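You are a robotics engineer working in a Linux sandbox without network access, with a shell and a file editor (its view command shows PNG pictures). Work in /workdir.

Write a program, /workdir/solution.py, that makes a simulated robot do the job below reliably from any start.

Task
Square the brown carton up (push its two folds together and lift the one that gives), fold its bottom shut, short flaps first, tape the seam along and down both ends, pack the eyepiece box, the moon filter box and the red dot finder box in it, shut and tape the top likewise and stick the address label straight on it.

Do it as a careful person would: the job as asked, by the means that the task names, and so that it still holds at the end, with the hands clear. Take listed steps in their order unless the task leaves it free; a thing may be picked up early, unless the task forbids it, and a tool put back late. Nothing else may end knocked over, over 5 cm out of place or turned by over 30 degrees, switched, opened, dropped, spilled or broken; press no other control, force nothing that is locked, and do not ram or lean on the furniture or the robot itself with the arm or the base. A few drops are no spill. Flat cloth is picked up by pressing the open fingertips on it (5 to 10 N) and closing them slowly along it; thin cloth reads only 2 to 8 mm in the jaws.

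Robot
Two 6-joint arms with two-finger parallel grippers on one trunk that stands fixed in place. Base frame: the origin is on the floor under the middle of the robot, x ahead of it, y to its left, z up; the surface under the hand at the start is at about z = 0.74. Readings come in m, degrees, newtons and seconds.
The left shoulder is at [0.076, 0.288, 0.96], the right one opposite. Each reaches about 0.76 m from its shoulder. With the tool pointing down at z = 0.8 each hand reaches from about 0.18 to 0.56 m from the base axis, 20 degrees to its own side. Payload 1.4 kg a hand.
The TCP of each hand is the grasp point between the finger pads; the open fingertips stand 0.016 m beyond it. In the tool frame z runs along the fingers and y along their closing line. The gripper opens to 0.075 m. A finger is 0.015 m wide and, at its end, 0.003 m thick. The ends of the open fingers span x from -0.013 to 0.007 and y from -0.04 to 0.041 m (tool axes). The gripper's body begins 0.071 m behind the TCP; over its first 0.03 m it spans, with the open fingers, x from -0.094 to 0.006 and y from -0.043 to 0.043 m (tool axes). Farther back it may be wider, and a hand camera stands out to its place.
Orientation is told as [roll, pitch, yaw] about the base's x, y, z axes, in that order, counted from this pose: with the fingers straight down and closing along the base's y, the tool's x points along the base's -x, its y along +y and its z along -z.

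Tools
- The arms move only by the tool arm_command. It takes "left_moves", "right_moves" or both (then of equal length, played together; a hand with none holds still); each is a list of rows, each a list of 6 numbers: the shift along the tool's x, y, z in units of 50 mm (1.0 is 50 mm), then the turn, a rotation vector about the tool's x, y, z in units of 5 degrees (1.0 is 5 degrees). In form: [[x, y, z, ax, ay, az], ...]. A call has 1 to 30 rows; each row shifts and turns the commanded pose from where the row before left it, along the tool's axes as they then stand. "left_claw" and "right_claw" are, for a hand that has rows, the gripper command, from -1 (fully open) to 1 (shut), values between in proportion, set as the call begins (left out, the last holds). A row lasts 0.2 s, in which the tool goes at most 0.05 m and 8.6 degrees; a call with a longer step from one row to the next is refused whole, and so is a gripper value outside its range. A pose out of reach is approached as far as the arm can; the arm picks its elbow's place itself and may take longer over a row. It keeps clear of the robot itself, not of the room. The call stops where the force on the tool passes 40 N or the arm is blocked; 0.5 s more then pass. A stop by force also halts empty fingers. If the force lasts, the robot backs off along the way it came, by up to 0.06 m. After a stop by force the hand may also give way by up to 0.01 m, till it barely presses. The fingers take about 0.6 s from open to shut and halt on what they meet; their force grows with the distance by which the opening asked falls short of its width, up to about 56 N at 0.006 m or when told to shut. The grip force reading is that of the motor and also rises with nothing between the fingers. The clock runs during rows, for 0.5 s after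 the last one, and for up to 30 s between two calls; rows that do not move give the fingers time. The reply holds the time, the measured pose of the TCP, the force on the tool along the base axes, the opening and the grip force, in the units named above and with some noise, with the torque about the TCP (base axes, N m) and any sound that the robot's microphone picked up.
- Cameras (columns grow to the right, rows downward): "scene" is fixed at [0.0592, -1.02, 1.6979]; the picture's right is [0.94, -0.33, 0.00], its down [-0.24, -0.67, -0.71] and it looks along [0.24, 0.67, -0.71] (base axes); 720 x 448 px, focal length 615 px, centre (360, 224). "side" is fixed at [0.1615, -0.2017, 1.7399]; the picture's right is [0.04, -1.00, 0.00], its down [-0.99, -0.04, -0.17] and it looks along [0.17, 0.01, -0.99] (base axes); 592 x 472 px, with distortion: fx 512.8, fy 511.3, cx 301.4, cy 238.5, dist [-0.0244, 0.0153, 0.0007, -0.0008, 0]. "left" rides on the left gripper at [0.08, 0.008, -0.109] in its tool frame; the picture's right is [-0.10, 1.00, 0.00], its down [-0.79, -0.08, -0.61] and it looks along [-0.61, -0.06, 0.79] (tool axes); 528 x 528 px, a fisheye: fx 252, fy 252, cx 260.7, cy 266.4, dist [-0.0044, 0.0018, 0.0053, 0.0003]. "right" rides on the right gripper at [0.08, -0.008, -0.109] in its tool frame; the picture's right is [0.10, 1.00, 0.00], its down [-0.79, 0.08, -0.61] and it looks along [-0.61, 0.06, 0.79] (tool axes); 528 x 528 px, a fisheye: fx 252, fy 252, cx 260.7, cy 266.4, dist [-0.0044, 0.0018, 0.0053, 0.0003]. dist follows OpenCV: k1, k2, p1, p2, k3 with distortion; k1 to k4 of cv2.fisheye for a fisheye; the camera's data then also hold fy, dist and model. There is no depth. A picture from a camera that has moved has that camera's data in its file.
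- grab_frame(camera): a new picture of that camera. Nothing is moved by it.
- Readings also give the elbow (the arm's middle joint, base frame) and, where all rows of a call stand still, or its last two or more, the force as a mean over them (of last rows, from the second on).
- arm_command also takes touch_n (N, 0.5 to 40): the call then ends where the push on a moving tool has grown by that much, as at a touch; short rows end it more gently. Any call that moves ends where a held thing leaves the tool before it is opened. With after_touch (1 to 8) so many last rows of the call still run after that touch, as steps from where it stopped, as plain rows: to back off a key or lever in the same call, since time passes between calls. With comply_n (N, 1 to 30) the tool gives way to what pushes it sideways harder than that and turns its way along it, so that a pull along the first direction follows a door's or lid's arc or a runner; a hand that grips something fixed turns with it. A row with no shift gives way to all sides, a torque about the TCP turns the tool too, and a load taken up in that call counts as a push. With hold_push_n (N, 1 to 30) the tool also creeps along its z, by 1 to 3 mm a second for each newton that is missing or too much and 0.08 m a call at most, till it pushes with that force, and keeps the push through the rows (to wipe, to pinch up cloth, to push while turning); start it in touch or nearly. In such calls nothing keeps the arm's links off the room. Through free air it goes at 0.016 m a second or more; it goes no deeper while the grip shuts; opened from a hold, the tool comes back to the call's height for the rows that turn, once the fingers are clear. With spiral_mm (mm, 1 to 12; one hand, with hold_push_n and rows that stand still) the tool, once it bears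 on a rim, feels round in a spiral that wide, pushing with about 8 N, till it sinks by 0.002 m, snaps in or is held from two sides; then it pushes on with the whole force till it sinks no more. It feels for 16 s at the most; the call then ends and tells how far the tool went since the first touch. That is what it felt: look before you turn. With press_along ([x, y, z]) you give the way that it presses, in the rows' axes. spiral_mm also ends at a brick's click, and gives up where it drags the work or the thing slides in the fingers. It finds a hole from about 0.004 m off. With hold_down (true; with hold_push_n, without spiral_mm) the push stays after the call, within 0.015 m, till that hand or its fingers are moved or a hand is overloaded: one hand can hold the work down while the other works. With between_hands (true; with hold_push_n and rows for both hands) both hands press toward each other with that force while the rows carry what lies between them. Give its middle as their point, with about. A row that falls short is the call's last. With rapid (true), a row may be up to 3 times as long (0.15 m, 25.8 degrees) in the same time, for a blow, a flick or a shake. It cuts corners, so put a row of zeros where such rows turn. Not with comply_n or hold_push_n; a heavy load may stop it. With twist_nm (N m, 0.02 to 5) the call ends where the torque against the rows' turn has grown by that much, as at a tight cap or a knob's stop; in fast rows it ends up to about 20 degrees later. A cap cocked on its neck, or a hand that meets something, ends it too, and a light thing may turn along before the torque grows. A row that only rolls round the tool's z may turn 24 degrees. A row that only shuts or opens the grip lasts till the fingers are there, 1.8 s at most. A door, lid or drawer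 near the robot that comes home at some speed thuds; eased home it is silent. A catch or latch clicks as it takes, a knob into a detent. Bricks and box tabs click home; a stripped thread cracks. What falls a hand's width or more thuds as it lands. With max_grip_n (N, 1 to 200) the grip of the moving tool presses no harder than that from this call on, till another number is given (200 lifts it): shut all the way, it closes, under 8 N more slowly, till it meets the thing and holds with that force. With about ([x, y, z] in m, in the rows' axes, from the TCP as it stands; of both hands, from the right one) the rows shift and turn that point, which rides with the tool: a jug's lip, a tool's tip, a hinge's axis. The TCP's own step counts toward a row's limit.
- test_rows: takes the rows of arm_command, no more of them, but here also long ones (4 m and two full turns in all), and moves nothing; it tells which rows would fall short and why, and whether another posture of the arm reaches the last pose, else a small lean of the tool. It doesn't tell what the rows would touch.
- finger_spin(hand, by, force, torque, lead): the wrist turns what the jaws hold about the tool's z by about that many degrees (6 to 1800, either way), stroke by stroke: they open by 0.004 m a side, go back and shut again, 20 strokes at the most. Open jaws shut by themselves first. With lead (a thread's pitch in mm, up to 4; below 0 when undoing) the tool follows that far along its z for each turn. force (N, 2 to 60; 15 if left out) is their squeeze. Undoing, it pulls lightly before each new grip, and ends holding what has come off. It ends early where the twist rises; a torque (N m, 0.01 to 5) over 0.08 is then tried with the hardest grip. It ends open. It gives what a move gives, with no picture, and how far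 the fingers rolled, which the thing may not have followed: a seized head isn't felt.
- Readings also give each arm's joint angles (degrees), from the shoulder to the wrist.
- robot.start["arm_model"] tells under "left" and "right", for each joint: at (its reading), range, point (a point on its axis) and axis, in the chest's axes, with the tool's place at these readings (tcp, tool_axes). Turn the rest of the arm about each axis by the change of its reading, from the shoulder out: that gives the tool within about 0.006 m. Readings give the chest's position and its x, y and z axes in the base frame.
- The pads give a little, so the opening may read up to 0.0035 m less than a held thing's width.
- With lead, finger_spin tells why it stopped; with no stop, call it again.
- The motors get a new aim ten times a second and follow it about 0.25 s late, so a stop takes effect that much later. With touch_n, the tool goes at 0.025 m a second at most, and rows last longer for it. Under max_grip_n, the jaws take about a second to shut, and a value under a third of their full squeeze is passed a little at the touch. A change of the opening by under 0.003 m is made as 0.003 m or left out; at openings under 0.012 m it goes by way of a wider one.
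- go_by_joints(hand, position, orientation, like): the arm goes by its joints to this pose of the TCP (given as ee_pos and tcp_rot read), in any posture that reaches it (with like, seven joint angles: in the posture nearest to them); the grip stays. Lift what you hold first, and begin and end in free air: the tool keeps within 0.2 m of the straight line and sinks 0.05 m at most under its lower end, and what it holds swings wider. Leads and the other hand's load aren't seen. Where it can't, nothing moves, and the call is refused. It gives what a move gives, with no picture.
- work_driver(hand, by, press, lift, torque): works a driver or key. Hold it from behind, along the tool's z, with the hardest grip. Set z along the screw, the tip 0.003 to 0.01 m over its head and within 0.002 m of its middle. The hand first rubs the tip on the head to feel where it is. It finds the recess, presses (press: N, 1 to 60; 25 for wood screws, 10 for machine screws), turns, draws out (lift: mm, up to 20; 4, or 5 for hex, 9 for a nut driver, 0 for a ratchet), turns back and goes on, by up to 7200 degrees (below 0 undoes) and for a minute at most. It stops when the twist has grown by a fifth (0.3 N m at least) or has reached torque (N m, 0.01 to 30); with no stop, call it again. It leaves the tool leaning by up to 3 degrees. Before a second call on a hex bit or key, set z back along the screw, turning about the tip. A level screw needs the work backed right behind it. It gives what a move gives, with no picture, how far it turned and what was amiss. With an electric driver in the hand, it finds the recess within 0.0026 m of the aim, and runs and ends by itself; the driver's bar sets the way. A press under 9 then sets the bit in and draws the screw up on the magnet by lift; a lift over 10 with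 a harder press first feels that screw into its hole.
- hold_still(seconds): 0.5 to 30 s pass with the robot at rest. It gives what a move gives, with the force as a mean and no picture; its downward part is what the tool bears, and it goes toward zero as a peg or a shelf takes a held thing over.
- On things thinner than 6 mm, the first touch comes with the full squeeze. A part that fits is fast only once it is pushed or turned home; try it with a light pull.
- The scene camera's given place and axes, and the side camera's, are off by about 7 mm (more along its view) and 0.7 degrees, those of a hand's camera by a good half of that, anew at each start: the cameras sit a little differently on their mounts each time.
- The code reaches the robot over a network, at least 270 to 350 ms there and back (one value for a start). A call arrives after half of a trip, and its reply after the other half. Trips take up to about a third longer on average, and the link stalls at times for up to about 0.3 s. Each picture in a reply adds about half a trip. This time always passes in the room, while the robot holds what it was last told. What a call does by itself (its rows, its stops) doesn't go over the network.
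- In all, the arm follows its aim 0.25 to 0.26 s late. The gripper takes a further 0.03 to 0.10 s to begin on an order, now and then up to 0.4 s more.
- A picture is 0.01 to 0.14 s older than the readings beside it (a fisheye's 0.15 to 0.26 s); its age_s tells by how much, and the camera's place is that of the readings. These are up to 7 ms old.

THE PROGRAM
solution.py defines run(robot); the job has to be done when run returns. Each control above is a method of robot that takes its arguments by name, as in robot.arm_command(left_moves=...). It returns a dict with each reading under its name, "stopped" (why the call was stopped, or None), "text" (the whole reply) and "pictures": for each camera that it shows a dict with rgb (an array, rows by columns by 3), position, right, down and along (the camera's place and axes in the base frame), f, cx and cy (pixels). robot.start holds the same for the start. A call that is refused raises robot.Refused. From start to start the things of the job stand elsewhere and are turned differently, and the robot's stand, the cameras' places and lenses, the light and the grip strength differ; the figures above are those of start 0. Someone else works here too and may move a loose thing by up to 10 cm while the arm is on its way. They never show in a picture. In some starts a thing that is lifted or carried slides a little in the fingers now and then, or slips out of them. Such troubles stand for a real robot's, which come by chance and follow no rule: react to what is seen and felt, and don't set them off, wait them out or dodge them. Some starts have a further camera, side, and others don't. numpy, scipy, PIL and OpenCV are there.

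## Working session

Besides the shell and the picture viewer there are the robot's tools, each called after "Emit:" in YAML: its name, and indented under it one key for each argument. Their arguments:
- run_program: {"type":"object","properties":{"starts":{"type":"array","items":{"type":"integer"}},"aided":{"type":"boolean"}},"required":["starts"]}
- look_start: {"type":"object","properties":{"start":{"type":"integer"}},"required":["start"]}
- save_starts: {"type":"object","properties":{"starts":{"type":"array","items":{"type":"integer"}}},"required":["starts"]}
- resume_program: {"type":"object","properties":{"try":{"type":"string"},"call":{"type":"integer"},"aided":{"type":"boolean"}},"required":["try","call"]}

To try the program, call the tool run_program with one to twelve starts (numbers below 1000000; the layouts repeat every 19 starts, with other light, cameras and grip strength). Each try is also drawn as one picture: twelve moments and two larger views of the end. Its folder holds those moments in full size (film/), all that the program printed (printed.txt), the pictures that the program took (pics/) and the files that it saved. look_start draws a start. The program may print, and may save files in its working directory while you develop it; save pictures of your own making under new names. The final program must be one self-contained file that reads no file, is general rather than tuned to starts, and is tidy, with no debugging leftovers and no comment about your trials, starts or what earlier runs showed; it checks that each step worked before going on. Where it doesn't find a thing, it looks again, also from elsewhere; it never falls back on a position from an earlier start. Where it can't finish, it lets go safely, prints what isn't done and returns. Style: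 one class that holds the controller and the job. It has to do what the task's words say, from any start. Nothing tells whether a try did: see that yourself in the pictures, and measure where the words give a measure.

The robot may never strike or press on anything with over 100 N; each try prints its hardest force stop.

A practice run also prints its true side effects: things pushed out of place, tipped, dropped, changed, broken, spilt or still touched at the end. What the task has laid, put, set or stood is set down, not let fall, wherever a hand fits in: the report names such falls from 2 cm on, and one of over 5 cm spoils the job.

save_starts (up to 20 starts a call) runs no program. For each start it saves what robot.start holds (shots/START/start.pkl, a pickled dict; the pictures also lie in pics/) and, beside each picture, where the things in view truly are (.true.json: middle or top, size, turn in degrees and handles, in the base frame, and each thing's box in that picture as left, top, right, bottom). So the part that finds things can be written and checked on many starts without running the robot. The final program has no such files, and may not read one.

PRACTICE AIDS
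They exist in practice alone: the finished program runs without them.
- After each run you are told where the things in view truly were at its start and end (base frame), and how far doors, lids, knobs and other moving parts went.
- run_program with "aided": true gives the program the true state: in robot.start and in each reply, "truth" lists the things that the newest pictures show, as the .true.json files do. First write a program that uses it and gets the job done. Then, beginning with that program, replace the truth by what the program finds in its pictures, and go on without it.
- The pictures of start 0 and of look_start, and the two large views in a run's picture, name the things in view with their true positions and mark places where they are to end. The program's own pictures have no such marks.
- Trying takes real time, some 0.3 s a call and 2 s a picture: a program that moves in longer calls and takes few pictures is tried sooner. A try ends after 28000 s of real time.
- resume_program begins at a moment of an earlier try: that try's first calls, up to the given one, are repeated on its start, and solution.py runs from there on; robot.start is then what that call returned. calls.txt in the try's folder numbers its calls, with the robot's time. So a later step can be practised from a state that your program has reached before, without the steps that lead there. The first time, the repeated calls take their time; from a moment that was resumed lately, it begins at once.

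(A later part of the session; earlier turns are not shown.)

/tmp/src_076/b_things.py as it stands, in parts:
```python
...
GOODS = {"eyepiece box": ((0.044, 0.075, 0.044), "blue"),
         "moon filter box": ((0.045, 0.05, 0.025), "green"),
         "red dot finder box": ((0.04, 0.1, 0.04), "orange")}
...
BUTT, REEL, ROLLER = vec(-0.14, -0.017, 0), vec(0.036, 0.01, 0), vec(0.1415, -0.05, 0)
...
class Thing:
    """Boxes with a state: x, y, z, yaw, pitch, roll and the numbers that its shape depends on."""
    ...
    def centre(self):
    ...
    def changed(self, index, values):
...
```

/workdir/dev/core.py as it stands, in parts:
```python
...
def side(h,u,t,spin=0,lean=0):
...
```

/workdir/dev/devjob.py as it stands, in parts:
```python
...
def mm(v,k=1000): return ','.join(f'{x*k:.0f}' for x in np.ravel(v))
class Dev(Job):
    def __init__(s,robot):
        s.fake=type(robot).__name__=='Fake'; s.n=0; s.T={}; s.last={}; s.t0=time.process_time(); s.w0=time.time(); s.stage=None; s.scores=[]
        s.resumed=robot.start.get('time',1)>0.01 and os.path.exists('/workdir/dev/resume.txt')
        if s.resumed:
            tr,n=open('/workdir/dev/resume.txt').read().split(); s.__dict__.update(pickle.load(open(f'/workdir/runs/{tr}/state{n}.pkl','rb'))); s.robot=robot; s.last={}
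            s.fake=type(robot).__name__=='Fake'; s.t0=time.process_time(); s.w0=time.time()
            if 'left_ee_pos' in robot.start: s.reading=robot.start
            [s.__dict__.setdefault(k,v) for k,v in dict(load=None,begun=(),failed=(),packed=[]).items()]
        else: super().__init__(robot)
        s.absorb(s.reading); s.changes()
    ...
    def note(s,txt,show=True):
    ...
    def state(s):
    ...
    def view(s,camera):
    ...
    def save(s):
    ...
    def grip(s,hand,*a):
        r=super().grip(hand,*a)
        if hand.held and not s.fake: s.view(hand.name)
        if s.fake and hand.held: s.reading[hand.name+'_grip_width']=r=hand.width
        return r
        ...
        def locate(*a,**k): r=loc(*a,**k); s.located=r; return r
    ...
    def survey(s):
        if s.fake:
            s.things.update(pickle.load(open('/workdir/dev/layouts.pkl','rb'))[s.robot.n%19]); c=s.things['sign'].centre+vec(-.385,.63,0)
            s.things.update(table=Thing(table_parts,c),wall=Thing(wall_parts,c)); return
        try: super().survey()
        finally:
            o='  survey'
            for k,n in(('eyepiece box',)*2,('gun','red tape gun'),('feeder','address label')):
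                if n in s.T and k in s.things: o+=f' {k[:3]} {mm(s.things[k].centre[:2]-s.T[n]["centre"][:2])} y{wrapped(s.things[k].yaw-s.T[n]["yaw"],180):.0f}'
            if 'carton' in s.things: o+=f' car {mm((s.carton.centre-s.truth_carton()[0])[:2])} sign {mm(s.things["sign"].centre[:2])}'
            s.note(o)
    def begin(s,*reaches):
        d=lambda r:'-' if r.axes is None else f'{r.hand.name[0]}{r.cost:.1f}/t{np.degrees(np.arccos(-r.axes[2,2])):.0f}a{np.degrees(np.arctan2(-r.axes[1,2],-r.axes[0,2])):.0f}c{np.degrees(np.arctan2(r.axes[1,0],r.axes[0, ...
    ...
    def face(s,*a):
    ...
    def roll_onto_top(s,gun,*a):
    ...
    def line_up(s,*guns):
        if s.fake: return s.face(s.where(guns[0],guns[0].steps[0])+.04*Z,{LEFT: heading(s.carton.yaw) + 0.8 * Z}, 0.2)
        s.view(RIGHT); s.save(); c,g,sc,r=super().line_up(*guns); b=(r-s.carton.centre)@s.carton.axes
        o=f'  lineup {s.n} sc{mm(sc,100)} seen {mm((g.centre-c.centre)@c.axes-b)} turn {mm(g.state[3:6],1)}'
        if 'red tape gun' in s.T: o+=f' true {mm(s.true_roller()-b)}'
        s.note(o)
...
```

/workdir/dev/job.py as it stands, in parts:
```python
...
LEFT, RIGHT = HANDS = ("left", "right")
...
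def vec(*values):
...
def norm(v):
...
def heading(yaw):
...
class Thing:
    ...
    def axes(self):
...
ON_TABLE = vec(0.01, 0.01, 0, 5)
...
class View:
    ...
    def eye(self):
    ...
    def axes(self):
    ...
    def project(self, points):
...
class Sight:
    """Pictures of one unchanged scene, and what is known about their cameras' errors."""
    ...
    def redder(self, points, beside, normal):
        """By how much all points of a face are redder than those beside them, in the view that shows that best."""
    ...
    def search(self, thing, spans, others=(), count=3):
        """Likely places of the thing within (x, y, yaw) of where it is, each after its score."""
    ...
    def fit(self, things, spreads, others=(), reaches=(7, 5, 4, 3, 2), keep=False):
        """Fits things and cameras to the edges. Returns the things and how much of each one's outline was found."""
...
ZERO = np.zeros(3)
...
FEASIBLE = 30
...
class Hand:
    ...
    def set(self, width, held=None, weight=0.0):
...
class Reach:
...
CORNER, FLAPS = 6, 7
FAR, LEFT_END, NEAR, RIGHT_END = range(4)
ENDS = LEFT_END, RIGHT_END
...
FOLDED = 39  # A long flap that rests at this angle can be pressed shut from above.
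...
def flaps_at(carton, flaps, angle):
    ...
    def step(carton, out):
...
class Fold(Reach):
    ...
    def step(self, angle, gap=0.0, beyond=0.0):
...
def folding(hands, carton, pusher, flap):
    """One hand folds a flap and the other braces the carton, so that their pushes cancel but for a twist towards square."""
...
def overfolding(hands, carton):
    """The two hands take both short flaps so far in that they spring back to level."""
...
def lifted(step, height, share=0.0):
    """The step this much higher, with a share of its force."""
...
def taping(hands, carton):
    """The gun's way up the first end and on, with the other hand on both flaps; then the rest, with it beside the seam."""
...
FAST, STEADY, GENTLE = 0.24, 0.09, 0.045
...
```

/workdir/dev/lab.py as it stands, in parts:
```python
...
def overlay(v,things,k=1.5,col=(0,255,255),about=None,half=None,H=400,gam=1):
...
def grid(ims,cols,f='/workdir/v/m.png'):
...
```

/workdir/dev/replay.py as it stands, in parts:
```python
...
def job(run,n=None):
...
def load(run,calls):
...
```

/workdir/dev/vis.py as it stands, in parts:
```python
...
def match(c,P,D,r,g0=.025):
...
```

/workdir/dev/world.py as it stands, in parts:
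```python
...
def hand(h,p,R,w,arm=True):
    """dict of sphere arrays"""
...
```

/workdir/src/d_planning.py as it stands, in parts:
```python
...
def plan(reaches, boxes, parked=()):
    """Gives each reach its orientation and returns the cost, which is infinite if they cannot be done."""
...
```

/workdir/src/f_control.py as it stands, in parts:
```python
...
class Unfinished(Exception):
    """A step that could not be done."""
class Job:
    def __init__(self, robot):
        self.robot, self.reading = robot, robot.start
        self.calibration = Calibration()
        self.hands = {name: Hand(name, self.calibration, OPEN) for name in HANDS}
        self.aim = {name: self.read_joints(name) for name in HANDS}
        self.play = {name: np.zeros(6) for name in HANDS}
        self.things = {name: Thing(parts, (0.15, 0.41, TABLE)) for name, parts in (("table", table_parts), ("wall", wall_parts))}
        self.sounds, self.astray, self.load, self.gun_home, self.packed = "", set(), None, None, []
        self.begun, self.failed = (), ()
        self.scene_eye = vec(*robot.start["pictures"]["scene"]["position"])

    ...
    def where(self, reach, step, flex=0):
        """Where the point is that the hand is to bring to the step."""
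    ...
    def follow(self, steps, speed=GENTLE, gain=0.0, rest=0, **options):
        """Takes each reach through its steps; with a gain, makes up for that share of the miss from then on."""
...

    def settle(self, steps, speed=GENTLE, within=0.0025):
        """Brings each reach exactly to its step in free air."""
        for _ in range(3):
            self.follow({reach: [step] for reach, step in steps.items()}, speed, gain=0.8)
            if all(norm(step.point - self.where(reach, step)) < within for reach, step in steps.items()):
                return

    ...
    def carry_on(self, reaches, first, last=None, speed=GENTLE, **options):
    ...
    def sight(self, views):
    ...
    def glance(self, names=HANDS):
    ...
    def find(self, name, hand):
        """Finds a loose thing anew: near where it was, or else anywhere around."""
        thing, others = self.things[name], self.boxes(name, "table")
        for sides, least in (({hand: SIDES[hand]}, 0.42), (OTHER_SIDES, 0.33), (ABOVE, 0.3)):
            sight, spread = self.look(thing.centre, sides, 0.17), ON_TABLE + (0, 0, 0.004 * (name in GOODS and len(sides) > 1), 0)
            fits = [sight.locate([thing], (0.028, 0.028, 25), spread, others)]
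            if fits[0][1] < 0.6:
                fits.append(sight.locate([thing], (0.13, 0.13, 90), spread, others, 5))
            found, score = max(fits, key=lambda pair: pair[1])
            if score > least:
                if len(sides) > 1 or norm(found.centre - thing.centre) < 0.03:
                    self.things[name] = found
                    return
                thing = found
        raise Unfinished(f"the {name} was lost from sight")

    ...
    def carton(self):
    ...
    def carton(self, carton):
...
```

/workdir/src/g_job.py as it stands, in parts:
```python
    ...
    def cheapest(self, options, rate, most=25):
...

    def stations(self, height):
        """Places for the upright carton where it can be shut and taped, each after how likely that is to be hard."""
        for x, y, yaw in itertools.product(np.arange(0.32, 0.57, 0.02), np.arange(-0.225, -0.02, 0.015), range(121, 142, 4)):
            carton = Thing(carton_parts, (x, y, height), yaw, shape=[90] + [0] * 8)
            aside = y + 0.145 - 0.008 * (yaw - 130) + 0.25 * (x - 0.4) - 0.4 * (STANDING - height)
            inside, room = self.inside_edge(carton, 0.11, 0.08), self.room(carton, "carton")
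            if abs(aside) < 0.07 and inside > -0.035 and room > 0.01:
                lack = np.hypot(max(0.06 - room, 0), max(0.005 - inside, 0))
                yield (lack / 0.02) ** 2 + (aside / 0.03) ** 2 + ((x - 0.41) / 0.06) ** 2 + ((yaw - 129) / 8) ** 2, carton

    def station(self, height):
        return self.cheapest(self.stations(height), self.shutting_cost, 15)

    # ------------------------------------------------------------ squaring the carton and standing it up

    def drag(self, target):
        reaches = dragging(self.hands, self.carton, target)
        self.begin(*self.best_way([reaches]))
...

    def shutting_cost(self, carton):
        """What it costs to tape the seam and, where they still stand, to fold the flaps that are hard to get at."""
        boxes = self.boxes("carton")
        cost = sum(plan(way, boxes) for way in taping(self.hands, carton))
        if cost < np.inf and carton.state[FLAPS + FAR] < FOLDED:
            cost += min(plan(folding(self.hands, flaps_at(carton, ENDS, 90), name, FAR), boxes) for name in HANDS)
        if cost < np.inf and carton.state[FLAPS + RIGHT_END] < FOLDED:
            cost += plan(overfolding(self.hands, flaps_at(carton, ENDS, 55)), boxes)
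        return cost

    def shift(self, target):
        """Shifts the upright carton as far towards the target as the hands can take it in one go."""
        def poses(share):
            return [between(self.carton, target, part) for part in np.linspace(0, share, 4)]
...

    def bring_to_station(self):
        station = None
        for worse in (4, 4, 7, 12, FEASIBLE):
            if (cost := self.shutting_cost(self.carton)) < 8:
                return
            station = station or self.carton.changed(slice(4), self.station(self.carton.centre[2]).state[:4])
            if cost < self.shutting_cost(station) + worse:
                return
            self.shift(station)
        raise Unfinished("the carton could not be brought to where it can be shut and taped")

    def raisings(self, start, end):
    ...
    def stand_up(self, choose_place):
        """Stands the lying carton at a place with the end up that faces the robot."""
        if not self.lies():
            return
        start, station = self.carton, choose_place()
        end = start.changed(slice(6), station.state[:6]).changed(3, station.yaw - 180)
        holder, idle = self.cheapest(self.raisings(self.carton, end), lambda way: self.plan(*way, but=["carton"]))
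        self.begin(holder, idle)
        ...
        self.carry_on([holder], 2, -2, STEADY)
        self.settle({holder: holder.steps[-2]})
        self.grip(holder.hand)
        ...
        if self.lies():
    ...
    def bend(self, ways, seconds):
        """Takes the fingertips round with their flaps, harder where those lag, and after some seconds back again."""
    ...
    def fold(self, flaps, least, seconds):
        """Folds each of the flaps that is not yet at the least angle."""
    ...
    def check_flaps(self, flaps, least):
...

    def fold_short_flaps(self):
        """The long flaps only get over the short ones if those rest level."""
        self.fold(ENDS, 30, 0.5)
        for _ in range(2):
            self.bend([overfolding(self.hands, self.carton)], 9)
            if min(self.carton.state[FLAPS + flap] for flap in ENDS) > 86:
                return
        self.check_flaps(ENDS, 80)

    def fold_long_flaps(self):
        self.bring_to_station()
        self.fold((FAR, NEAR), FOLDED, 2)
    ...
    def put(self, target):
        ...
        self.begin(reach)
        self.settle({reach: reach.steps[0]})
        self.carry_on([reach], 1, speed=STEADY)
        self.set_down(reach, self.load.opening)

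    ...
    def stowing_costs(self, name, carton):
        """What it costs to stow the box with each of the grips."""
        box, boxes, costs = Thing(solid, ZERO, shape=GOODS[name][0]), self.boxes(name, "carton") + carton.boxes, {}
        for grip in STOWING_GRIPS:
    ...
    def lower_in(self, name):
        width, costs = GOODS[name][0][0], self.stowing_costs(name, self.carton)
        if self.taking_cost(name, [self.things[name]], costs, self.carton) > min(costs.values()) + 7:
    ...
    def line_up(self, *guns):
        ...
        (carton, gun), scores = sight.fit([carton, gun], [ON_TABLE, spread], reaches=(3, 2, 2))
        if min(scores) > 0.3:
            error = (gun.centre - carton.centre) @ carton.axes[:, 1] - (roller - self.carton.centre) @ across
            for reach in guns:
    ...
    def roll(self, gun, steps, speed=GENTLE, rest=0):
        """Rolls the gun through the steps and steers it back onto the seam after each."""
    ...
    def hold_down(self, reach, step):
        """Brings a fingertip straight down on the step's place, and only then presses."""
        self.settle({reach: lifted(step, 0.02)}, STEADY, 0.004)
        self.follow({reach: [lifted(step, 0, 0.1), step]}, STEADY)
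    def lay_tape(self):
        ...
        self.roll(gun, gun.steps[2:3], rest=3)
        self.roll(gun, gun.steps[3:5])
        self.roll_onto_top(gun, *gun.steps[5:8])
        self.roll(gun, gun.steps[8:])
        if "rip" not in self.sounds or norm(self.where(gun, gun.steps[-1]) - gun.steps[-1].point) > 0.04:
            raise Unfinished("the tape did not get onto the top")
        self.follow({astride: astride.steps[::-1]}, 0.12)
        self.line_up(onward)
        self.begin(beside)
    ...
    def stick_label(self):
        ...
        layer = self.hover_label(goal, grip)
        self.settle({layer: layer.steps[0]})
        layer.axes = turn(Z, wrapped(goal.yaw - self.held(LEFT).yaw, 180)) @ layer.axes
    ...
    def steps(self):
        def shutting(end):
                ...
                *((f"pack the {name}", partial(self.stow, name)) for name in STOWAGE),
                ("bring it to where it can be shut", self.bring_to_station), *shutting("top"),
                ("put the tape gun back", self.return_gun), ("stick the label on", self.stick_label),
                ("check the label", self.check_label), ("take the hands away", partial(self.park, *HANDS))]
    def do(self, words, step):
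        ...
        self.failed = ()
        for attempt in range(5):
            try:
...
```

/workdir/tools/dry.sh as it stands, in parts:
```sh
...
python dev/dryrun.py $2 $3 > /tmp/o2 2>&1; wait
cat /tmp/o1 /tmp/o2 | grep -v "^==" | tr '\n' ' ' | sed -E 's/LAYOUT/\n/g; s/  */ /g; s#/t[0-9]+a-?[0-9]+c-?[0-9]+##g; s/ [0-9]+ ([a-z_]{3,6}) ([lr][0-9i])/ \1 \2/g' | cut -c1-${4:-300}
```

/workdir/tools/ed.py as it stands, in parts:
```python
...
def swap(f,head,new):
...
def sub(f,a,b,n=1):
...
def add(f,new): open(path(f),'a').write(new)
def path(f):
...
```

```bash
cd /workdir; python - <<'E'
import sys; sys.path.insert(0,'tools')
from ed import *
swap('f','def settle','''
    def close_in(self, steps, speed=GENTLE, within=0.0025):
        """Brings each reach to its step in free air and returns the largest miss that is left."""
        for _ in range(3):
            self.follow({reach: [step] for reach, step in steps.items()}, speed, gain=0.8)
            miss = max(norm(step.point - self.where(reach, step)) for reach, step in steps.items())
            if miss < within:
                break
        return miss

    def settle(self, steps, speed=GENTLE):
        if self.close_in(steps, speed) > 0.012:
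            raise Unfinished("a hand did not get to its place")
''')
sub('g','self.settle({holder: holder.steps[-2]})','self.close_in({holder: holder.steps[-2]})')
sub('g','''        self.settle({reach: reach.steps[0]})
        self.carry_on([reach], 1, speed=STEADY)
        self.set_down''','''        self.close_in({reach: reach.steps[0]})
        self.carry_on([reach], 1, speed=STEADY)
        self.set_down''')
sub('g','self.settle({reach: lifted(step, 0.02)}, STEADY, 0.004)','self.close_in({reach: lifted(step, 0.02)}, STEADY, 0.004)')
sub('g','self.settle({layer: layer.steps[0]})','self.close_in({layer: layer.steps[0]})')
swap('g','def shutting_cost','''
    def shutting_cost(self, carton):
        """What it costs to tape the seam and, where they still stand, to fold the flaps that are hard to get at."""
        boxes, flaps = self.boxes("carton"), carton.state[FLAPS:]
        cost = sum(plan(way, boxes) for way in taping(self.hands, carton))
        for flap, folded in ((FAR, ENDS), (RIGHT_END, [LEFT_END])):
            if cost < np.inf and flaps[flap] < FOLDED:
                before = flaps_at(carton, folded, 90 if flap == FAR else 55)
                cost += min(plan(folding(self.hands, before, name, flap), boxes) for name in HANDS)
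        if cost < np.inf and flaps[RIGHT_END] < 80:
            cost += plan(overfolding(self.hands, flaps_at(carton, ENDS, 55)), boxes)
        return cost
''')
swap('g','def fold_short_flaps','''
    def fold_short_flaps(self):
        """The long flaps only get over the short ones if those rest level."""
        self.bring_to_station()
        self.fold(ENDS, 30, 0.5)
        for _ in range(2):
            self.bend([overfolding(self.hands, self.carton)], 9)
            if min(self.carton.state[FLAPS + flap] for flap in ENDS) > 86:
                return
        self.check_flaps(ENDS, 80)
''')
sub('g','''                ("bring it to where it can be shut", self.bring_to_station), *shutting("top"),
                ("put the tape gun back"''','''                *shutting("top"), ("put the tape gun back"''')
sub('g','for attempt in range(5):','for attempt in range(7):')
sub('g','''        if min(scores) > 0.3:
            error''','''        if min(scores) > 0.3:
            error''')
E
grep -n "line_up" -A3 src/g_job.py | head -30; python dev/build.py; tools/dry.sh 0,1,2,3,4,5,6,7,8,9 10,11,12,13,14,15,16,17,18 5 420
```

```text
477:    def line_up(self, *guns):
478-        """Looks along the seam at the gun, and makes up for how far its roller truly is to one side."""
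479-        arm, held, holding, across = self.arm(RIGHT), self.held(RIGHT), self.hands[RIGHT], heading(self.carton.yaw + 90)
480-        roller, spread = held.centre + held.axes @ ROLLER, vec(0.012, 0.012, 0.008, 3, 3, 3)
--
539:        self.line_up(gun, onward)
540-        self.begin(astride)
541-        self.settle({gun: gun.steps[1], astride: astride.steps[0]}, STEADY)
542-        self.carry_on([astride], 1, 2, 0.06)
--
554:        self.line_up(onward)
555-        self.begin(beside)
556-        onward.bias = gun.bias + seam * dot(free - gun.bias, seam)
557-        self.roll(onward, onward.steps[1:4], 0.07)
Still running in the background as job /tmp/bash_jobs.1000/9b5cc580f834 (pid 4943).
```

```bash
cat /tmp/o1 /tmp/o2 | grep -v "^==" | tr '\n' ' ' | sed -E 's/LAYOUT/\n/g; s/  */ /g; s#/t[0-9]+a-?[0-9]+c-?[0-9]+##g; s/ [0-9]+ ([a-z_]{3,6}) ([lr][0-9i])/ \1 \2/g' | cut -c1-420
```

```text
 0 push_f l6.1 r3.4 bend r4.0 l0.0 take r4.9 -> True 5 347 219 86 
 1 push_f l9.8 r8.2 overbe l0.3 r5.3 bend r4.4 l0.0 -> True 5 395 247 284 
 2 stand_ l4.3 r0.4 -> True 5 348 211 55 
 3 -> True 5 365 214 53 
 4 bend r4.6 l0.0 -> True 5 345 213 59 
 10 push_f l5.6 r3.0 -> True 5 350 212 47 
 11 bend r5.8 l0.0 -> True 5 361 212 84 
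 12 push_f l4.2 r2.7 stand_ l6.1 r0.2 bend r4.6 l0.0 -> True 5 348 211 59 
 13 push_f l4.3 r2.4 bend r5.2 l0.0 -> True 5 357 213 78 
 14 push_f l4.1 r2.2 stand_ l10.3 r0.2 -> True 5 342 212 70 
 15 push_f l6.1 r3.4 take r7.9 -> True 5 362 225 62 
 16 bend r5.1 l0.0 -> True 5 366 215 60 
 17 push_f l4.3 r2.3 -> True 5 342 211 59 
```

```bash
cd /workdir; cat > /tmp/c1.py <<'E'
import glob,re,os
for f in sorted(glob.glob('/workdir/runs/0[5-7]*/trace.txt')):
    last={}; run=f.split('/')[-2]
    for l in open(f):
        m=re.match(r'\[(\d+)\] \d+ (\w+) ',l)
        if not m: continue
        for k,v in re.findall(r'(C|G|eyepi|moon |red d|goods|addre|label)=(-?\d+,-?\d+,\d+)',l):
            p=[int(x) for x in v.split(',')]
            if k in last and m[2] in('travel','settle','close_'):
                d=((p[0]-last[k][0])**2+(p[1]-last[k][1])**2)**.5
                if d>14 and abs(p[2]-last[k][2])<4 and 'held' not in l: print(run,m[1],m[2],k,last[k],p,l[l.find('|'):][:90].strip())
            last[k]=p
E
python /tmp/c1.py | cut -c1-190
```

```text
051_start4 45 travel C [364, 36, 742] [348, 10, 742] |l 333,35,802 e-0,3,5 F-1,1,0 w0 |r 368,-169,798 e5,1,5 F1,0,1 w0 C=348,10,742,-83,0
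051_start7 52 travel C [458, 2, 742] [443, -23, 742] |l 430,-5,800 e2,-0,4 F-3,2,-1 w0 |r 461,-202,802 e-2,-1,5 F-0,-0,-0 w0 C=443,-23,742,-84,
052_start7 55 travel C [462, 0, 742] [459, -81, 742] |l 444,49,779 e1,0,4 F2,-1,0 w0 |r 454,-351,782 e-1,1,3 F-1,-0,0 w0 C=459,-81,742,-89,0
065_start4 499 settle moon  [438, -43, 801] [456, -49, 800] |l 505,156,834 e-1,-3,20 F-7,1,5 w24 |r 329,-398,1030 e-0,3,-4 F0,0,-0 w56 C=490,-23,792,-
068_start17 114 settle C [338, -185, 866] [350, -201, 866] |l 352,-81,973 e1,-1,-2 F0,-2,1 w0 |r 439,-194,966 e-2,3,3 F-2,0,-1 w0 C=350,-201,866,-54,
071_start8 56 settle C [369, -146, 744] [400, -158, 743] |l 255,-125,908 e-4,-7,19 F-2,0,3 w45 |r 328,-397,1028 e-2,5,2 F-0,1,1 w0 C=400,-158,743,-
072_start2 103 settle C [355, -191, 866] [366, -204, 867] |l 339,-79,960 e1,0,-5 F2,-2,0 w0 |r 453,-174,956 e-4,2,3 F-3,0,-1 w0 C=366,-204,867,-42,9
072_start7 343 settle moon  [437, 202, 761] [425, 178, 761] |l 446,229,842 e-3,1,6 F-3,0,0 w57 |r 330,-401,1030 e2,1,-5 F1,0,-1 w0 moon =425,178,761,-
076_start127 251 settle C [438, -283, 866] [417, -267, 866] |l 432,-188,953 e4,-0,-4 F3,-4,2 w0 |r 534,-259,957 e-1,0,3 F-3,0,-2 w0 C=417,-267,866,-34
```

```bash
cd /workdir; cat /tmp/o1 /tmp/o2 | grep -v "^==" | tr '\n' ' ' | sed -E 's/LAYOUT/\n/g; s/  */ /g; s#/t[0-9]+a-?[0-9]+c-?[0-9]+##g; s/ [0-9]+ ([a-z_]{3,6}) ([lr][0-9i])/ \1 \2/g' | cut -c1-420 | egrep "^ (5|6|7|8|9|18) "; cat > /tmp/d1.py <<'E'
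import sys; sys.path.insert(0,'/workdir/dev')
from replay import *
for d in sorted(glob.glob('/workdir/runs/07[2-9]_start*')):
    if not os.path.exists(d+'/trace.txt'): continue
    run=os.path.basename(d); n=None; o=''
    for l in open(d+'/trace.txt'):
        m=re.match(r'  track (\d+)',l)
        if m: n=int(m[1])
        if l.startswith('  taped'):
            j=job(run,n); vs,T,things=load(run,[n-2,n-1,n]); s=j.sight(vs); c=j.carton; r=[]
            for down in (.015,.025,.035):
                pts=c.centre+vec(*[(-LENGTH/2-PLY,a,LID-down) for a in(-.011,.011,-.046,.046)])@c.axes.T
                r.append(s.redder(pts[:2],pts[2:],-c.axes[:,0]))
            o+=f' | {n}: {mm(r,100)} min {min(map(int,l.split()[1].split(",")))}'
    if o: print(run,o)
E
python /tmp/d1.py
```

```text
 5 push_f l4.9 r2.9 bend r4.4 l0.0 -> True 5 338 211 66 
 18 -> True 5 347 215 53 
072_start0  | 226: 0,0,0 min 20
072_start17  | 222: 0,0,0 min 13 | 289: 0,0,0 min 55 | 604: 0,0,0 min 48
072_start2  | 290: 0,0,0 min 0 | 356: 0,0,0 min 11 | 422: 0,0,0 min 52
072_start7  | 245: 58,50,50 min 54 | 610: 51,41,37 min 44
074_start0  | 227: 0,0,0 min 52 | 519: 12,24,36 min 38
074_start1  | 438: 0,0,0 min 0 | 510: 0,0,0 min 46
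074_start12  | 229: 9,4,10 min 57 | 496: 36,43,38 min 40
074_start2  | 236: 0,0,0 min 54 | 508: 35,23,22 min 22
074_start7  | 310: 53,50,43 min 0 | 385: 45,51,45 min 0 | 453: 48,50,56 min 49
074_start8  | 233: 0,0,0 min 47 | 495: 14,14,10 min 0 | 565: 19,23,19 min 48
075_start117  | 240: 0,0,0 min 56 | 498: 21,31,24 min 44
075_start118  | 235: 0,0,0 min 0 | 247: 0,0,0 min 0 | 305: 10,7,7 min 0 | 396: 0,0,0 min 0 | 408: 0,0,0 min 0 | 473: 0,0,0 min 60 | 770: 34,26,23 min 39
075_start119  | 225: 48,50,45 min 51 | 491: 40,40,39 min 60
075_start121  | 254: 0,0,0 min 3 | 263: 0,0,0 min 6 | 348: 0,0,1 min 0
075_start123  | 237: 0,0,0 min 53 | 511: 0,0,0 min 58
075_start124  | 270: 0,0,0 min 46 | 572: 25,16,16 min 49
076_start127  | 408: 1,0,0 min 0 | 420: 11,2,1 min 0 | 491: 18,17,16 min 45
076_start130  | 253: 0,0,0 min 40 | 526: 21,20,21 min 51
076_start132  | 254: 0,0,0 min 52 | 554: 36,30,29 min 47
```

```bash
cd /workdir; cat > /tmp/d2.py <<'E'
import sys; sys.path.insert(0,'/workdir/dev')
from replay import *
ims=[[],[]]
for a in sys.argv[1:]:
    run,n=a.split(':'); n=int(n); j=job(run,n); vs,T,things=load(run,[n-2,n-1,n]); s=j.sight(vs); c=j.carton
    for k,v in enumerate(s.views[1:]):
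        mid=c.centre+c.axes@vec(-LENGTH/2,0,.02); im=overlay(v,[],about=mid,half=.11,H=260,gam=.8); u0=v.project(mid); K=260/2/(.11*v.focus[0]/norm(mid-v.eye))
        for down in (.015,.025,.035):
            for p in v.project(c.centre+vec(*[(-LENGTH/2-PLY,a,LID-down) for a in(-.011,.011,-.046,.046)])@c.axes.T): cv2.circle(im,tuple(int(x) for x in (p-u0)*K+130),2,(255,255,0),-1)
        ims[k].append(im)
grid(ims[0]+ims[1],len(ims[0]))
E
python /tmp/d2.py 076_start132:254 076_start130:253 076_start130:526 075_start123:511 074_start8:565
```

```text
(no output)
```

View /workdir/v/m.png

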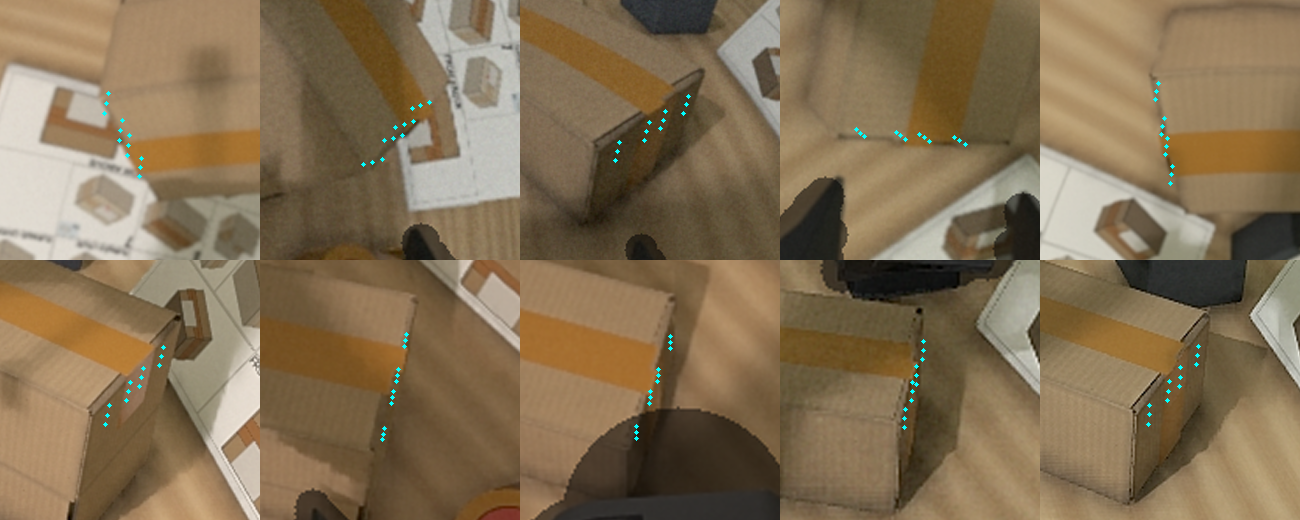

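```bash
cd /workdir; cat > /tmp/d3.py <<'E'
import glob,re,os
for f in sorted(glob.glob('/workdir/runs/07[4-9]*/trace.txt')):
    run=f.split('/')[-2]; o='';k=0
    for l in open(f):
        if l.startswith('  lineup'):
            m=re.search(r'seen \S+?,(\S+?),.* sc|sc\d+,(\d+) seen \S+?,(\S+?),\S+ .*true \S+?,(\S+?),',l)
            res=(int(m[4])-(int(m[3]) if int(m[2])>30 else 0)) if m else '?'
            o+=f' [L {res}] '
        m=re.match(r'\[(\d+)\] \d+ (roll\w*|lay_ta|hold_d)',l)
        if m: o+={'roll':'r','roll_o':'o','lay_ta':'t','hold_d':'h'}[m[2]]
        if 'heard' in l and o: o+='*' if 'rip' in l else ''; o+='S' if 'snap' in l else ''
        if l.startswith('  taped'): print(run[:3]+run[9:].rjust(4),o,''.join('#' if int(x)>20 else '.' for x in l.split()[1].split(','))); o=''
E
python /tmp/d3.py
```

```text
074   0  [L 2] ttrr*r*ror*r*t [L -1] r*r*r*trr*rrrr*r*tStt ##########
074   0  [L 9] ttr*r*Sr*ror*r*t [L 4] r*r*r*trr*rrrr*r*StStt ##########
074   1  [L 10] ttrrrrorr [L -3] ttrr*r*ror*r*t [L 12] r*r*r*tr*rrrr*Sr*tttS #######...
074   1  [L -1] ttrr*r*roor*r*t [L 11] r*r*r*trr*rrr*r*tStt ##########
074  12  [L 10] ttrr*r*roor*r*t [L 9] r*r*r*trrr*rrr*r*tStt ##########
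074  12  [L -2] ttr*r*Sr*ror*r*t [L 2] r*r*r*trr*rrrr*r*StStt ##########
074   2  [L 7] ttrr*r*ror*r*t [L 9] r*r*r*tr*rrrr*r*tStt ##########
074   2  [L 10] ttr*Sr*Sr*r*orrt [L 0] r*Sr*r*trr*rrr*r*StStt ##########
074   7  [L 3] ttrr*r*ror*rS [L 9] ttrr*r*ror*r*t [L 0] r*r*r*trr*rrrrrtStt #######...
074   7  [L 4] ttrr*r*ro*rr*t [L 2] r*r*r*trr*rrrrrtStt #######...
074   7  [L 3] ttrr*r*ror*r*t [L 1] r*r*r*trr*rrr*r*tStt ##########
074   8  [L 17] ttrrr*ror*r*t [L 0] r*r*r*tr*rrrr*r*tStt ##########
074   8  [L 17] ttrr*r*rorrt [L 16] rSrrtrrrrrrttt ..........
074   8  [L 7] ttr*r*Sr*roor*r*t [L 17] r*r*r*tr*rrrr*r*StStt ##########
075 117  [L 4] ttrr*r*ror*r*t [L 7] r*r*r*trr*rrrr*r*tStt ##########
075 117  [L 1] ttr*r*Sr*r*or*r*t [L 6] r*r*r*trr*rrrr*r*StttS ##########
075 118  [L 4] ttrr*r*ror*r*t [L 1] r*r*r*tr*rr*rrr*rtStt ########..
075 118  ########..
075 118  [L -187] ttrrrrorr ########..
075 118  [L 5] ttrr*r*ror*r*t [L 12] r*r*r*trrr*rrr*rttSt ########..
075 118  ########..
075 118  [L 6] ttrr*r*ror*r*t [L 4] r*r*r*trr*rrrr*r*tStt ##########
075 118  [L -3] ttr*r*Sr*ror*r*t [L 3] r*r*r*trrr*rrrr*r*SttSt ##########
075 119  [L 3] ttrr*r*ror*r*t [L -5] r*r*r*tr*rrrr*r*tStt ##########
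075 119  [L 9] ttrr*Sr*ror*r*t [L 7] r*r*r*tr*rrrr*r*StStt ##########
075 121  [L 0] ttrr*r*ror*r*t [L 7] r*r*r*trr*rrr*rtStt #########.
075 121  #########.
075 121  [L 6] ttrr*r*ror*r*t [L -2] r*r*r*trr*rrrr*rtStt ..........
075 123  [L 4] ttrr*r*ro*rr*t [L 3] r*r*r*trrr*rrr*r*tStt ##########
075 123  [L 1] ttr*r*Sr*ror*r*t [L 1] r*r*r*trrr*rrr*r*StStt ##########
075 124  [L 3] ttrr*r*ror*r*t [L -1] r*r*r*trrr*rr*rrr*r*tStt ##########
075 124  [L 1] ttr*r*Sr*ror*r*t [L 6] r*r*r*trr*rr*rrrr*r*StStt ##########
076 127  [L 15] ttrrr*rorrt [L -2] rSrrhr*r*r*rrthr*r*tStt .....#####
076 127  .....#####
076 127  [L 6] ttrr*r*ror*r*t [L 4] r*r*r*hrrr*rrthr*r*tStt ##########
076 130  [L -9] ttrr*r*ror*r*t [L -4] r*r*r*hrr*rrrthr*r*tStt ##########
076 130  [L 0] ttr*r*Sr*ror*r*t [L 2] r*r*r*hrrr*rrthr*r*StStt ##########
076 132  [L 1] ttrr*r*ror*r*t [L 9] r*r*r*hrr*rrrthr*r*tStt ##########
076 132  [L 9] ttrr*r*rorr*t [L 8] r*r*r*hrrrrrthr*r*SttSt ##########
```

```bash
cd /workdir; python - <<'E'
import sys; sys.path.insert(0,'tools')
from ed import *
sub('g','''        self.roll(gun, gun.steps[3:5])
        self.roll_onto_top(gun, *gun.steps[5:8])
        self.roll(gun, gun.steps[8:])
        if "rip" not in self.sounds or norm(self.where(gun, gun.steps[-1]) - gun.steps[-1].point) > 0.04:
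''','''        self.roll(gun, gun.steps[3:5])
        if "rip" not in self.sounds:
            raise Unfinished("no tape was heard to run off on the first end")
        self.roll_onto_top(gun, *gun.steps[5:8])
        self.roll(gun, gun.steps[8:])
        if norm(self.where(gun, gun.steps[-1]) - gun.steps[-1].point) > 0.04:
''')
swap('g','def line_up','''
    def line_up(self, *guns):
        """Looks along the seam at the gun and makes up for how far its roller is to one side. Says whether it sits as it was taken."""
        arm, held, holding, across = self.arm(RIGHT), self.held(RIGHT), self.hands[RIGHT], heading(self.carton.yaw + 90)
        roller, spread = held.centre + held.axes @ ROLLER, vec(0.012, 0.012, 0.008, 3, 3, 3)
        gun = Thing(partial(placed, held.boxes, -roller, np.eye(3)), roller)
        self.face(roller + 0.04 * Z, {LEFT: heading(self.carton.yaw) + 0.8 * Z}, 0.2)
        self.hands[RIGHT] = holding.set(holding.width)
        sight = self.glance([LEFT])
        self.hands[RIGHT] = holding
        carton = sight.locate([self.carton], (0.014, 0.014, 0), others=gun.boxes)[0]
        gun = sight.locate([gun], (0.03, 0.03, 0), spread, carton.boxes)[0]
        (carton, gun), scores = sight.fit([carton, gun], [ON_TABLE, spread], reaches=(3, 2, 2))
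        error = (gun.centre - carton.centre) @ carton.axes[:, 1] - (roller - self.carton.centre) @ across
        if min(scores) > 0.33:
            for reach in guns:
                reach.at = (roller + error * across - arm.tcp) @ arm.axes
        return scores[1] > 0.33 and abs(error) < 0.028
''')
sub('g','''        self.line_up(gun, onward)
''','''        if not self.line_up(gun, onward) and not self.failed:
            raise Unfinished("the gun has turned in the fingers")
''')
swap('g','def station','''
    def station(self, height):
        key = round(height, 2)
        if key not in self.best_stations:
            self.best_stations[key] = self.cheapest(self.stations(height), self.shutting_cost, 15)
        return self.best_stations[key]
''')
sub('f','self.begun, self.failed = (), ()','self.begun, self.failed, self.best_stations = (), (), {}')
swap('g','def bring_to_station','''
    def bring_to_station(self):
        for worse in (4, 4, 7, 12, FEASIBLE):
            if (cost := self.shutting_cost(self.carton)) < 8:
                return
            station = self.carton.changed(slice(4), self.station(self.carton.centre[2]).state[:4])
            if cost < self.shutting_cost(station) + worse:
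                return
            self.shift(station)
        raise Unfinished("the carton could not be brought to where it can be shut and taped")
''')
# a box that has fallen on its side
sub('f','''                fits.append(sight.locate([thing], (0.13, 0.13, 90), spread, others, 5))
''','''                fits += [sight.locate([guess], (0.13, 0.13, 90), spread, others, 5) for guess in resting(thing)]
''')
add('b','''

def resting(thing):
    """The thing as it is and, if it is a flat box, also tipped onto its side."""
    if thing.parts is not solid or thing.state[6] == thing.state[8]:
        return [thing]
    width, _, height = thing.state[6:]
    return [thing, thing.changed([2, 6, 8], (thing.centre[2] + (width - height) / 2, height, width))]
''')
sub('g','box, boxes, costs = Thing(solid, ZERO, shape=GOODS[name][0]),','box, boxes, costs = Thing(solid, ZERO, shape=self.things[name].state[6:]),')
sub('g','width, costs = GOODS[name][0][0], self.stowing_costs(name, self.carton)','width, costs = self.things[name].state[6], self.stowing_costs(name, self.carton)')
sub('dev/devjob.py','''        s.view(RIGHT); s.save(); c,g,sc,r=super().line_up(*guns); b=(r-s.carton.centre)@s.carton.axes
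''','''        s.save(); fit=Sight.fit; got=[]
        def spy(*a,**k): got[:]=fit(*a,**k); return tuple(got)
        H=s.held(RIGHT); r=H.centre+H.axes@ROLLER; Sight.fit=spy
        try: ok=super().line_up(*guns)
        finally: Sight.fit=fit
        (c,g),sc=got; b=(r-s.carton.centre)@s.carton.axes
''')
sub('dev/devjob.py','''        s.note(o)
    def fix''','''        s.note(o); return ok
    def fix''')
sub('dev/devjob.py','''if s.fake: return s.face(s.where(guns[0],guns[0].steps[0])+.04*Z,{LEFT: heading(s.carton.yaw) + 0.8 * Z}, 0.2)''','''if s.fake: s.face(s.where(guns[0],guns[0].steps[0])+.04*Z,{LEFT: heading(s.carton.yaw) + 0.8 * Z}, 0.2); return True''')
sub('dev/devjob.py','dict(load=None,begun=(),failed=(),packed=[])','dict(load=None,begun=(),failed=(),packed=[],best_stations={})')
sub('dev/devjob.py',"        if hand.held and not s.fake: s.view(hand.name)\n","")
E
grep -n "^def edge_points" -B5 -A12 src/b_things.py; cat /tmp/o1 | grep -v "^==" | tr '\n' ' ' | sed -E 's/LAYOUT/\n/g; s/  */ /g; s#/t[0-9]+a-?[0-9]+c-?[0-9]+##g; s/ [0-9]+ ([a-z_]{3,6}) ([lr][0-9i])/ \1 \2/g' | cut -c1-420 | tail -5; ps aux | grep dryrun | head -3
```

```text
131-        return edges
132-
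133-
134-
135-@lru_cache(64)
136:def edge_points(parts, *shape):
137-    thing = Thing(parts, (0, 0, 0), shape=shape)
138-    return Outline(thing, 0.025).of(thing)[:, 0]
139-
140-
141-def resting(thing):
142-    """The thing as it is and, if it is a flat box, also tipped onto its side."""
143-    if thing.parts is not solid or thing.state[6] == thing.state[8]:
144-        return [thing]
145-    width, _, height = thing.state[6:]
146-    return [thing, thing.changed([2, 6, 8], (thing.centre[2] + (width - height) / 2, height, width))]
 2 stand_ l4.3 r0.4 -> True 5 348 211 55 
 3 -> True 5 365 214 53 
 4 bend r4.6 l0.0 -> True 5 345 213 59 
 5 push_f l4.9 r2.9 bend r4.4 l0.0 -> True 5 338 211 66 
 6 push_f l5.3 r2.9 bend r4.2 l0.0 -> True 5 397 252 73 
agent     5090  0.0  0.0   4320  2640 ?        S    19:42   0:00 grep dryrun
```

```bash
cat /tmp/o1; ps aux | grep -E "dryrun|python" | head; cd /workdir; ls src; wc src/*.py
```

```text
LAYOUT 0
== 0 0 t=0 cpu=0 wall=0 mem=97
  36 push_f l6.1/t31a66c170 r3.4/t6a-100c170
== 58 1 t=93 cpu=20 wall=20 mem=214
== 76 2 t=122 cpu=49 wall=49 mem=214
  92 bend r4.0/t27a-130c-152 l0.0/t18a90c59
== 126 3 t=193 cpu=82 wall=82 mem=250
== 157 4 t=237 cpu=84 wall=85 mem=311
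  161 take r4.9/t10a-180c-0
== 219 5 t=347 cpu=86 wall=86 mem=363
-> True 5 347 219 86
LAYOUT 1
== 0 0 t=0 cpu=0 wall=0 mem=363
  36 push_f l9.8/t32a70c180 r8.2/t7a-56c180
  48 overbe l0.3/t54a90c180 r5.3/t6a-180c-114
== 58 1 t=95 cpu=15 wall=15 mem=534
== 74 2 t=122 cpu=128 wall=136 mem=534
  91 bend r4.4/t27a-130c-152 l0.0/t18a90c59
== 127 3 t=203 cpu=279 wall=305 mem=534
== 159 4 t=244 cpu=282 wall=308 mem=534
== 247 5 t=395 cpu=284 wall=310 mem=534
-> True 5 395 247 284
LAYOUT 2
== 0 0 t=0 cpu=0 wall=0 mem=534
== 29 1 t=55 cpu=11 wall=11 mem=534
  29 stand_ l4.3/t42a-0c-0 r0.4/t18a150c-91
== 47 2 t=85 cpu=45 wall=46 mem=534
== 99 3 t=165 cpu=50 wall=51 mem=534
== 129 4 t=205 cpu=53 wall=54 mem=534
== 211 5 t=348 cpu=55 wall=56 mem=534
-> True 5 348 211 55
LAYOUT 3
== 0 0 t=0 cpu=0 wall=0 mem=534
== 30 1 t=60 cpu=7 wall=8 mem=534
== 49 2 t=92 cpu=44 wall=44 mem=534
== 102 3 t=176 cpu=49 wall=49 mem=534
== 134 4 t=223 cpu=51 wall=52 mem=534
== 214 5 t=365 cpu=53 wall=54 mem=534
-> True 5 365 214 53
LAYOUT 4
== 0 0 t=0 cpu=0 wall=0 mem=534
== 29 1 t=60 cpu=15 wall=16 mem=534
== 47 2 t=89 cpu=50 wall=50 mem=534
  63 bend r4.6/t27a-110c-138 l0.0/t18a90c59
== 97 3 t=162 cpu=54 wall=55 mem=534
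== 129 4 t=203 cpu=57 wall=58 mem=534
== 213 5 t=345 cpu=59 wall=60 mem=534
-> True 5 345 213 59
LAYOUT 5
== 0 0 t=0 cpu=0 wall=0 mem=534
  7 push_f l4.9/t30a80c170 r2.9/t6a-100c170
== 29 1 t=56 cpu=22 wall=22 mem=534
== 45 2 t=84 cpu=56 wall=57 mem=534
  61 bend r4.4/t27a-110c-138 l0.0/t18a90c59
== 95 3 t=155 cpu=61 wall=62 mem=534
== 127 4 t=197 cpu=64 wall=64 mem=534
== 211 5 t=338 cpu=66 wall=66 mem=534
-> True 5 338 211 66
LAYOUT 6
== 0 0 t=0 cpu=0 wall=0 mem=534
  36 push_f l5.3/t30a73c170 r2.9/t6a-100c170
== 58 1 t=93 cpu=29 wall=30 mem=558
== 77 2 t=125 cpu=63 wall=64 mem=559
  95 bend r4.2/t27a-130c-152 l0.0/t18a60c60
== 132 3 t=209 cpu=68 wall=68 mem=559
== 164 4 t=251 cpu=70 wall=71 mem=559
== 252 5 t=397 cpu=73 wall=73 mem=559
-> True 5 397 252 73
agent     5237  0.0  0.0   4320  2676 ?        S    19:43   0:00 grep -E dryrun|python
a_geometry.py
b_things.py
c_vision.py
d_planning.py
e_strokes.py
f_control.py
g_job.py
   203   1198   8387 src/a_geometry.py
   146    723   5637 src/b_things.py
   381   2468  21735 src/c_vision.py
   215   1263  10898 src/d_planning.py
   328   2721  19214 src/e_strokes.py
   347   2095  19406 src/f_control.py
   728   4100  39133 src/g_job.py
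  2348  14568 124410 total
```

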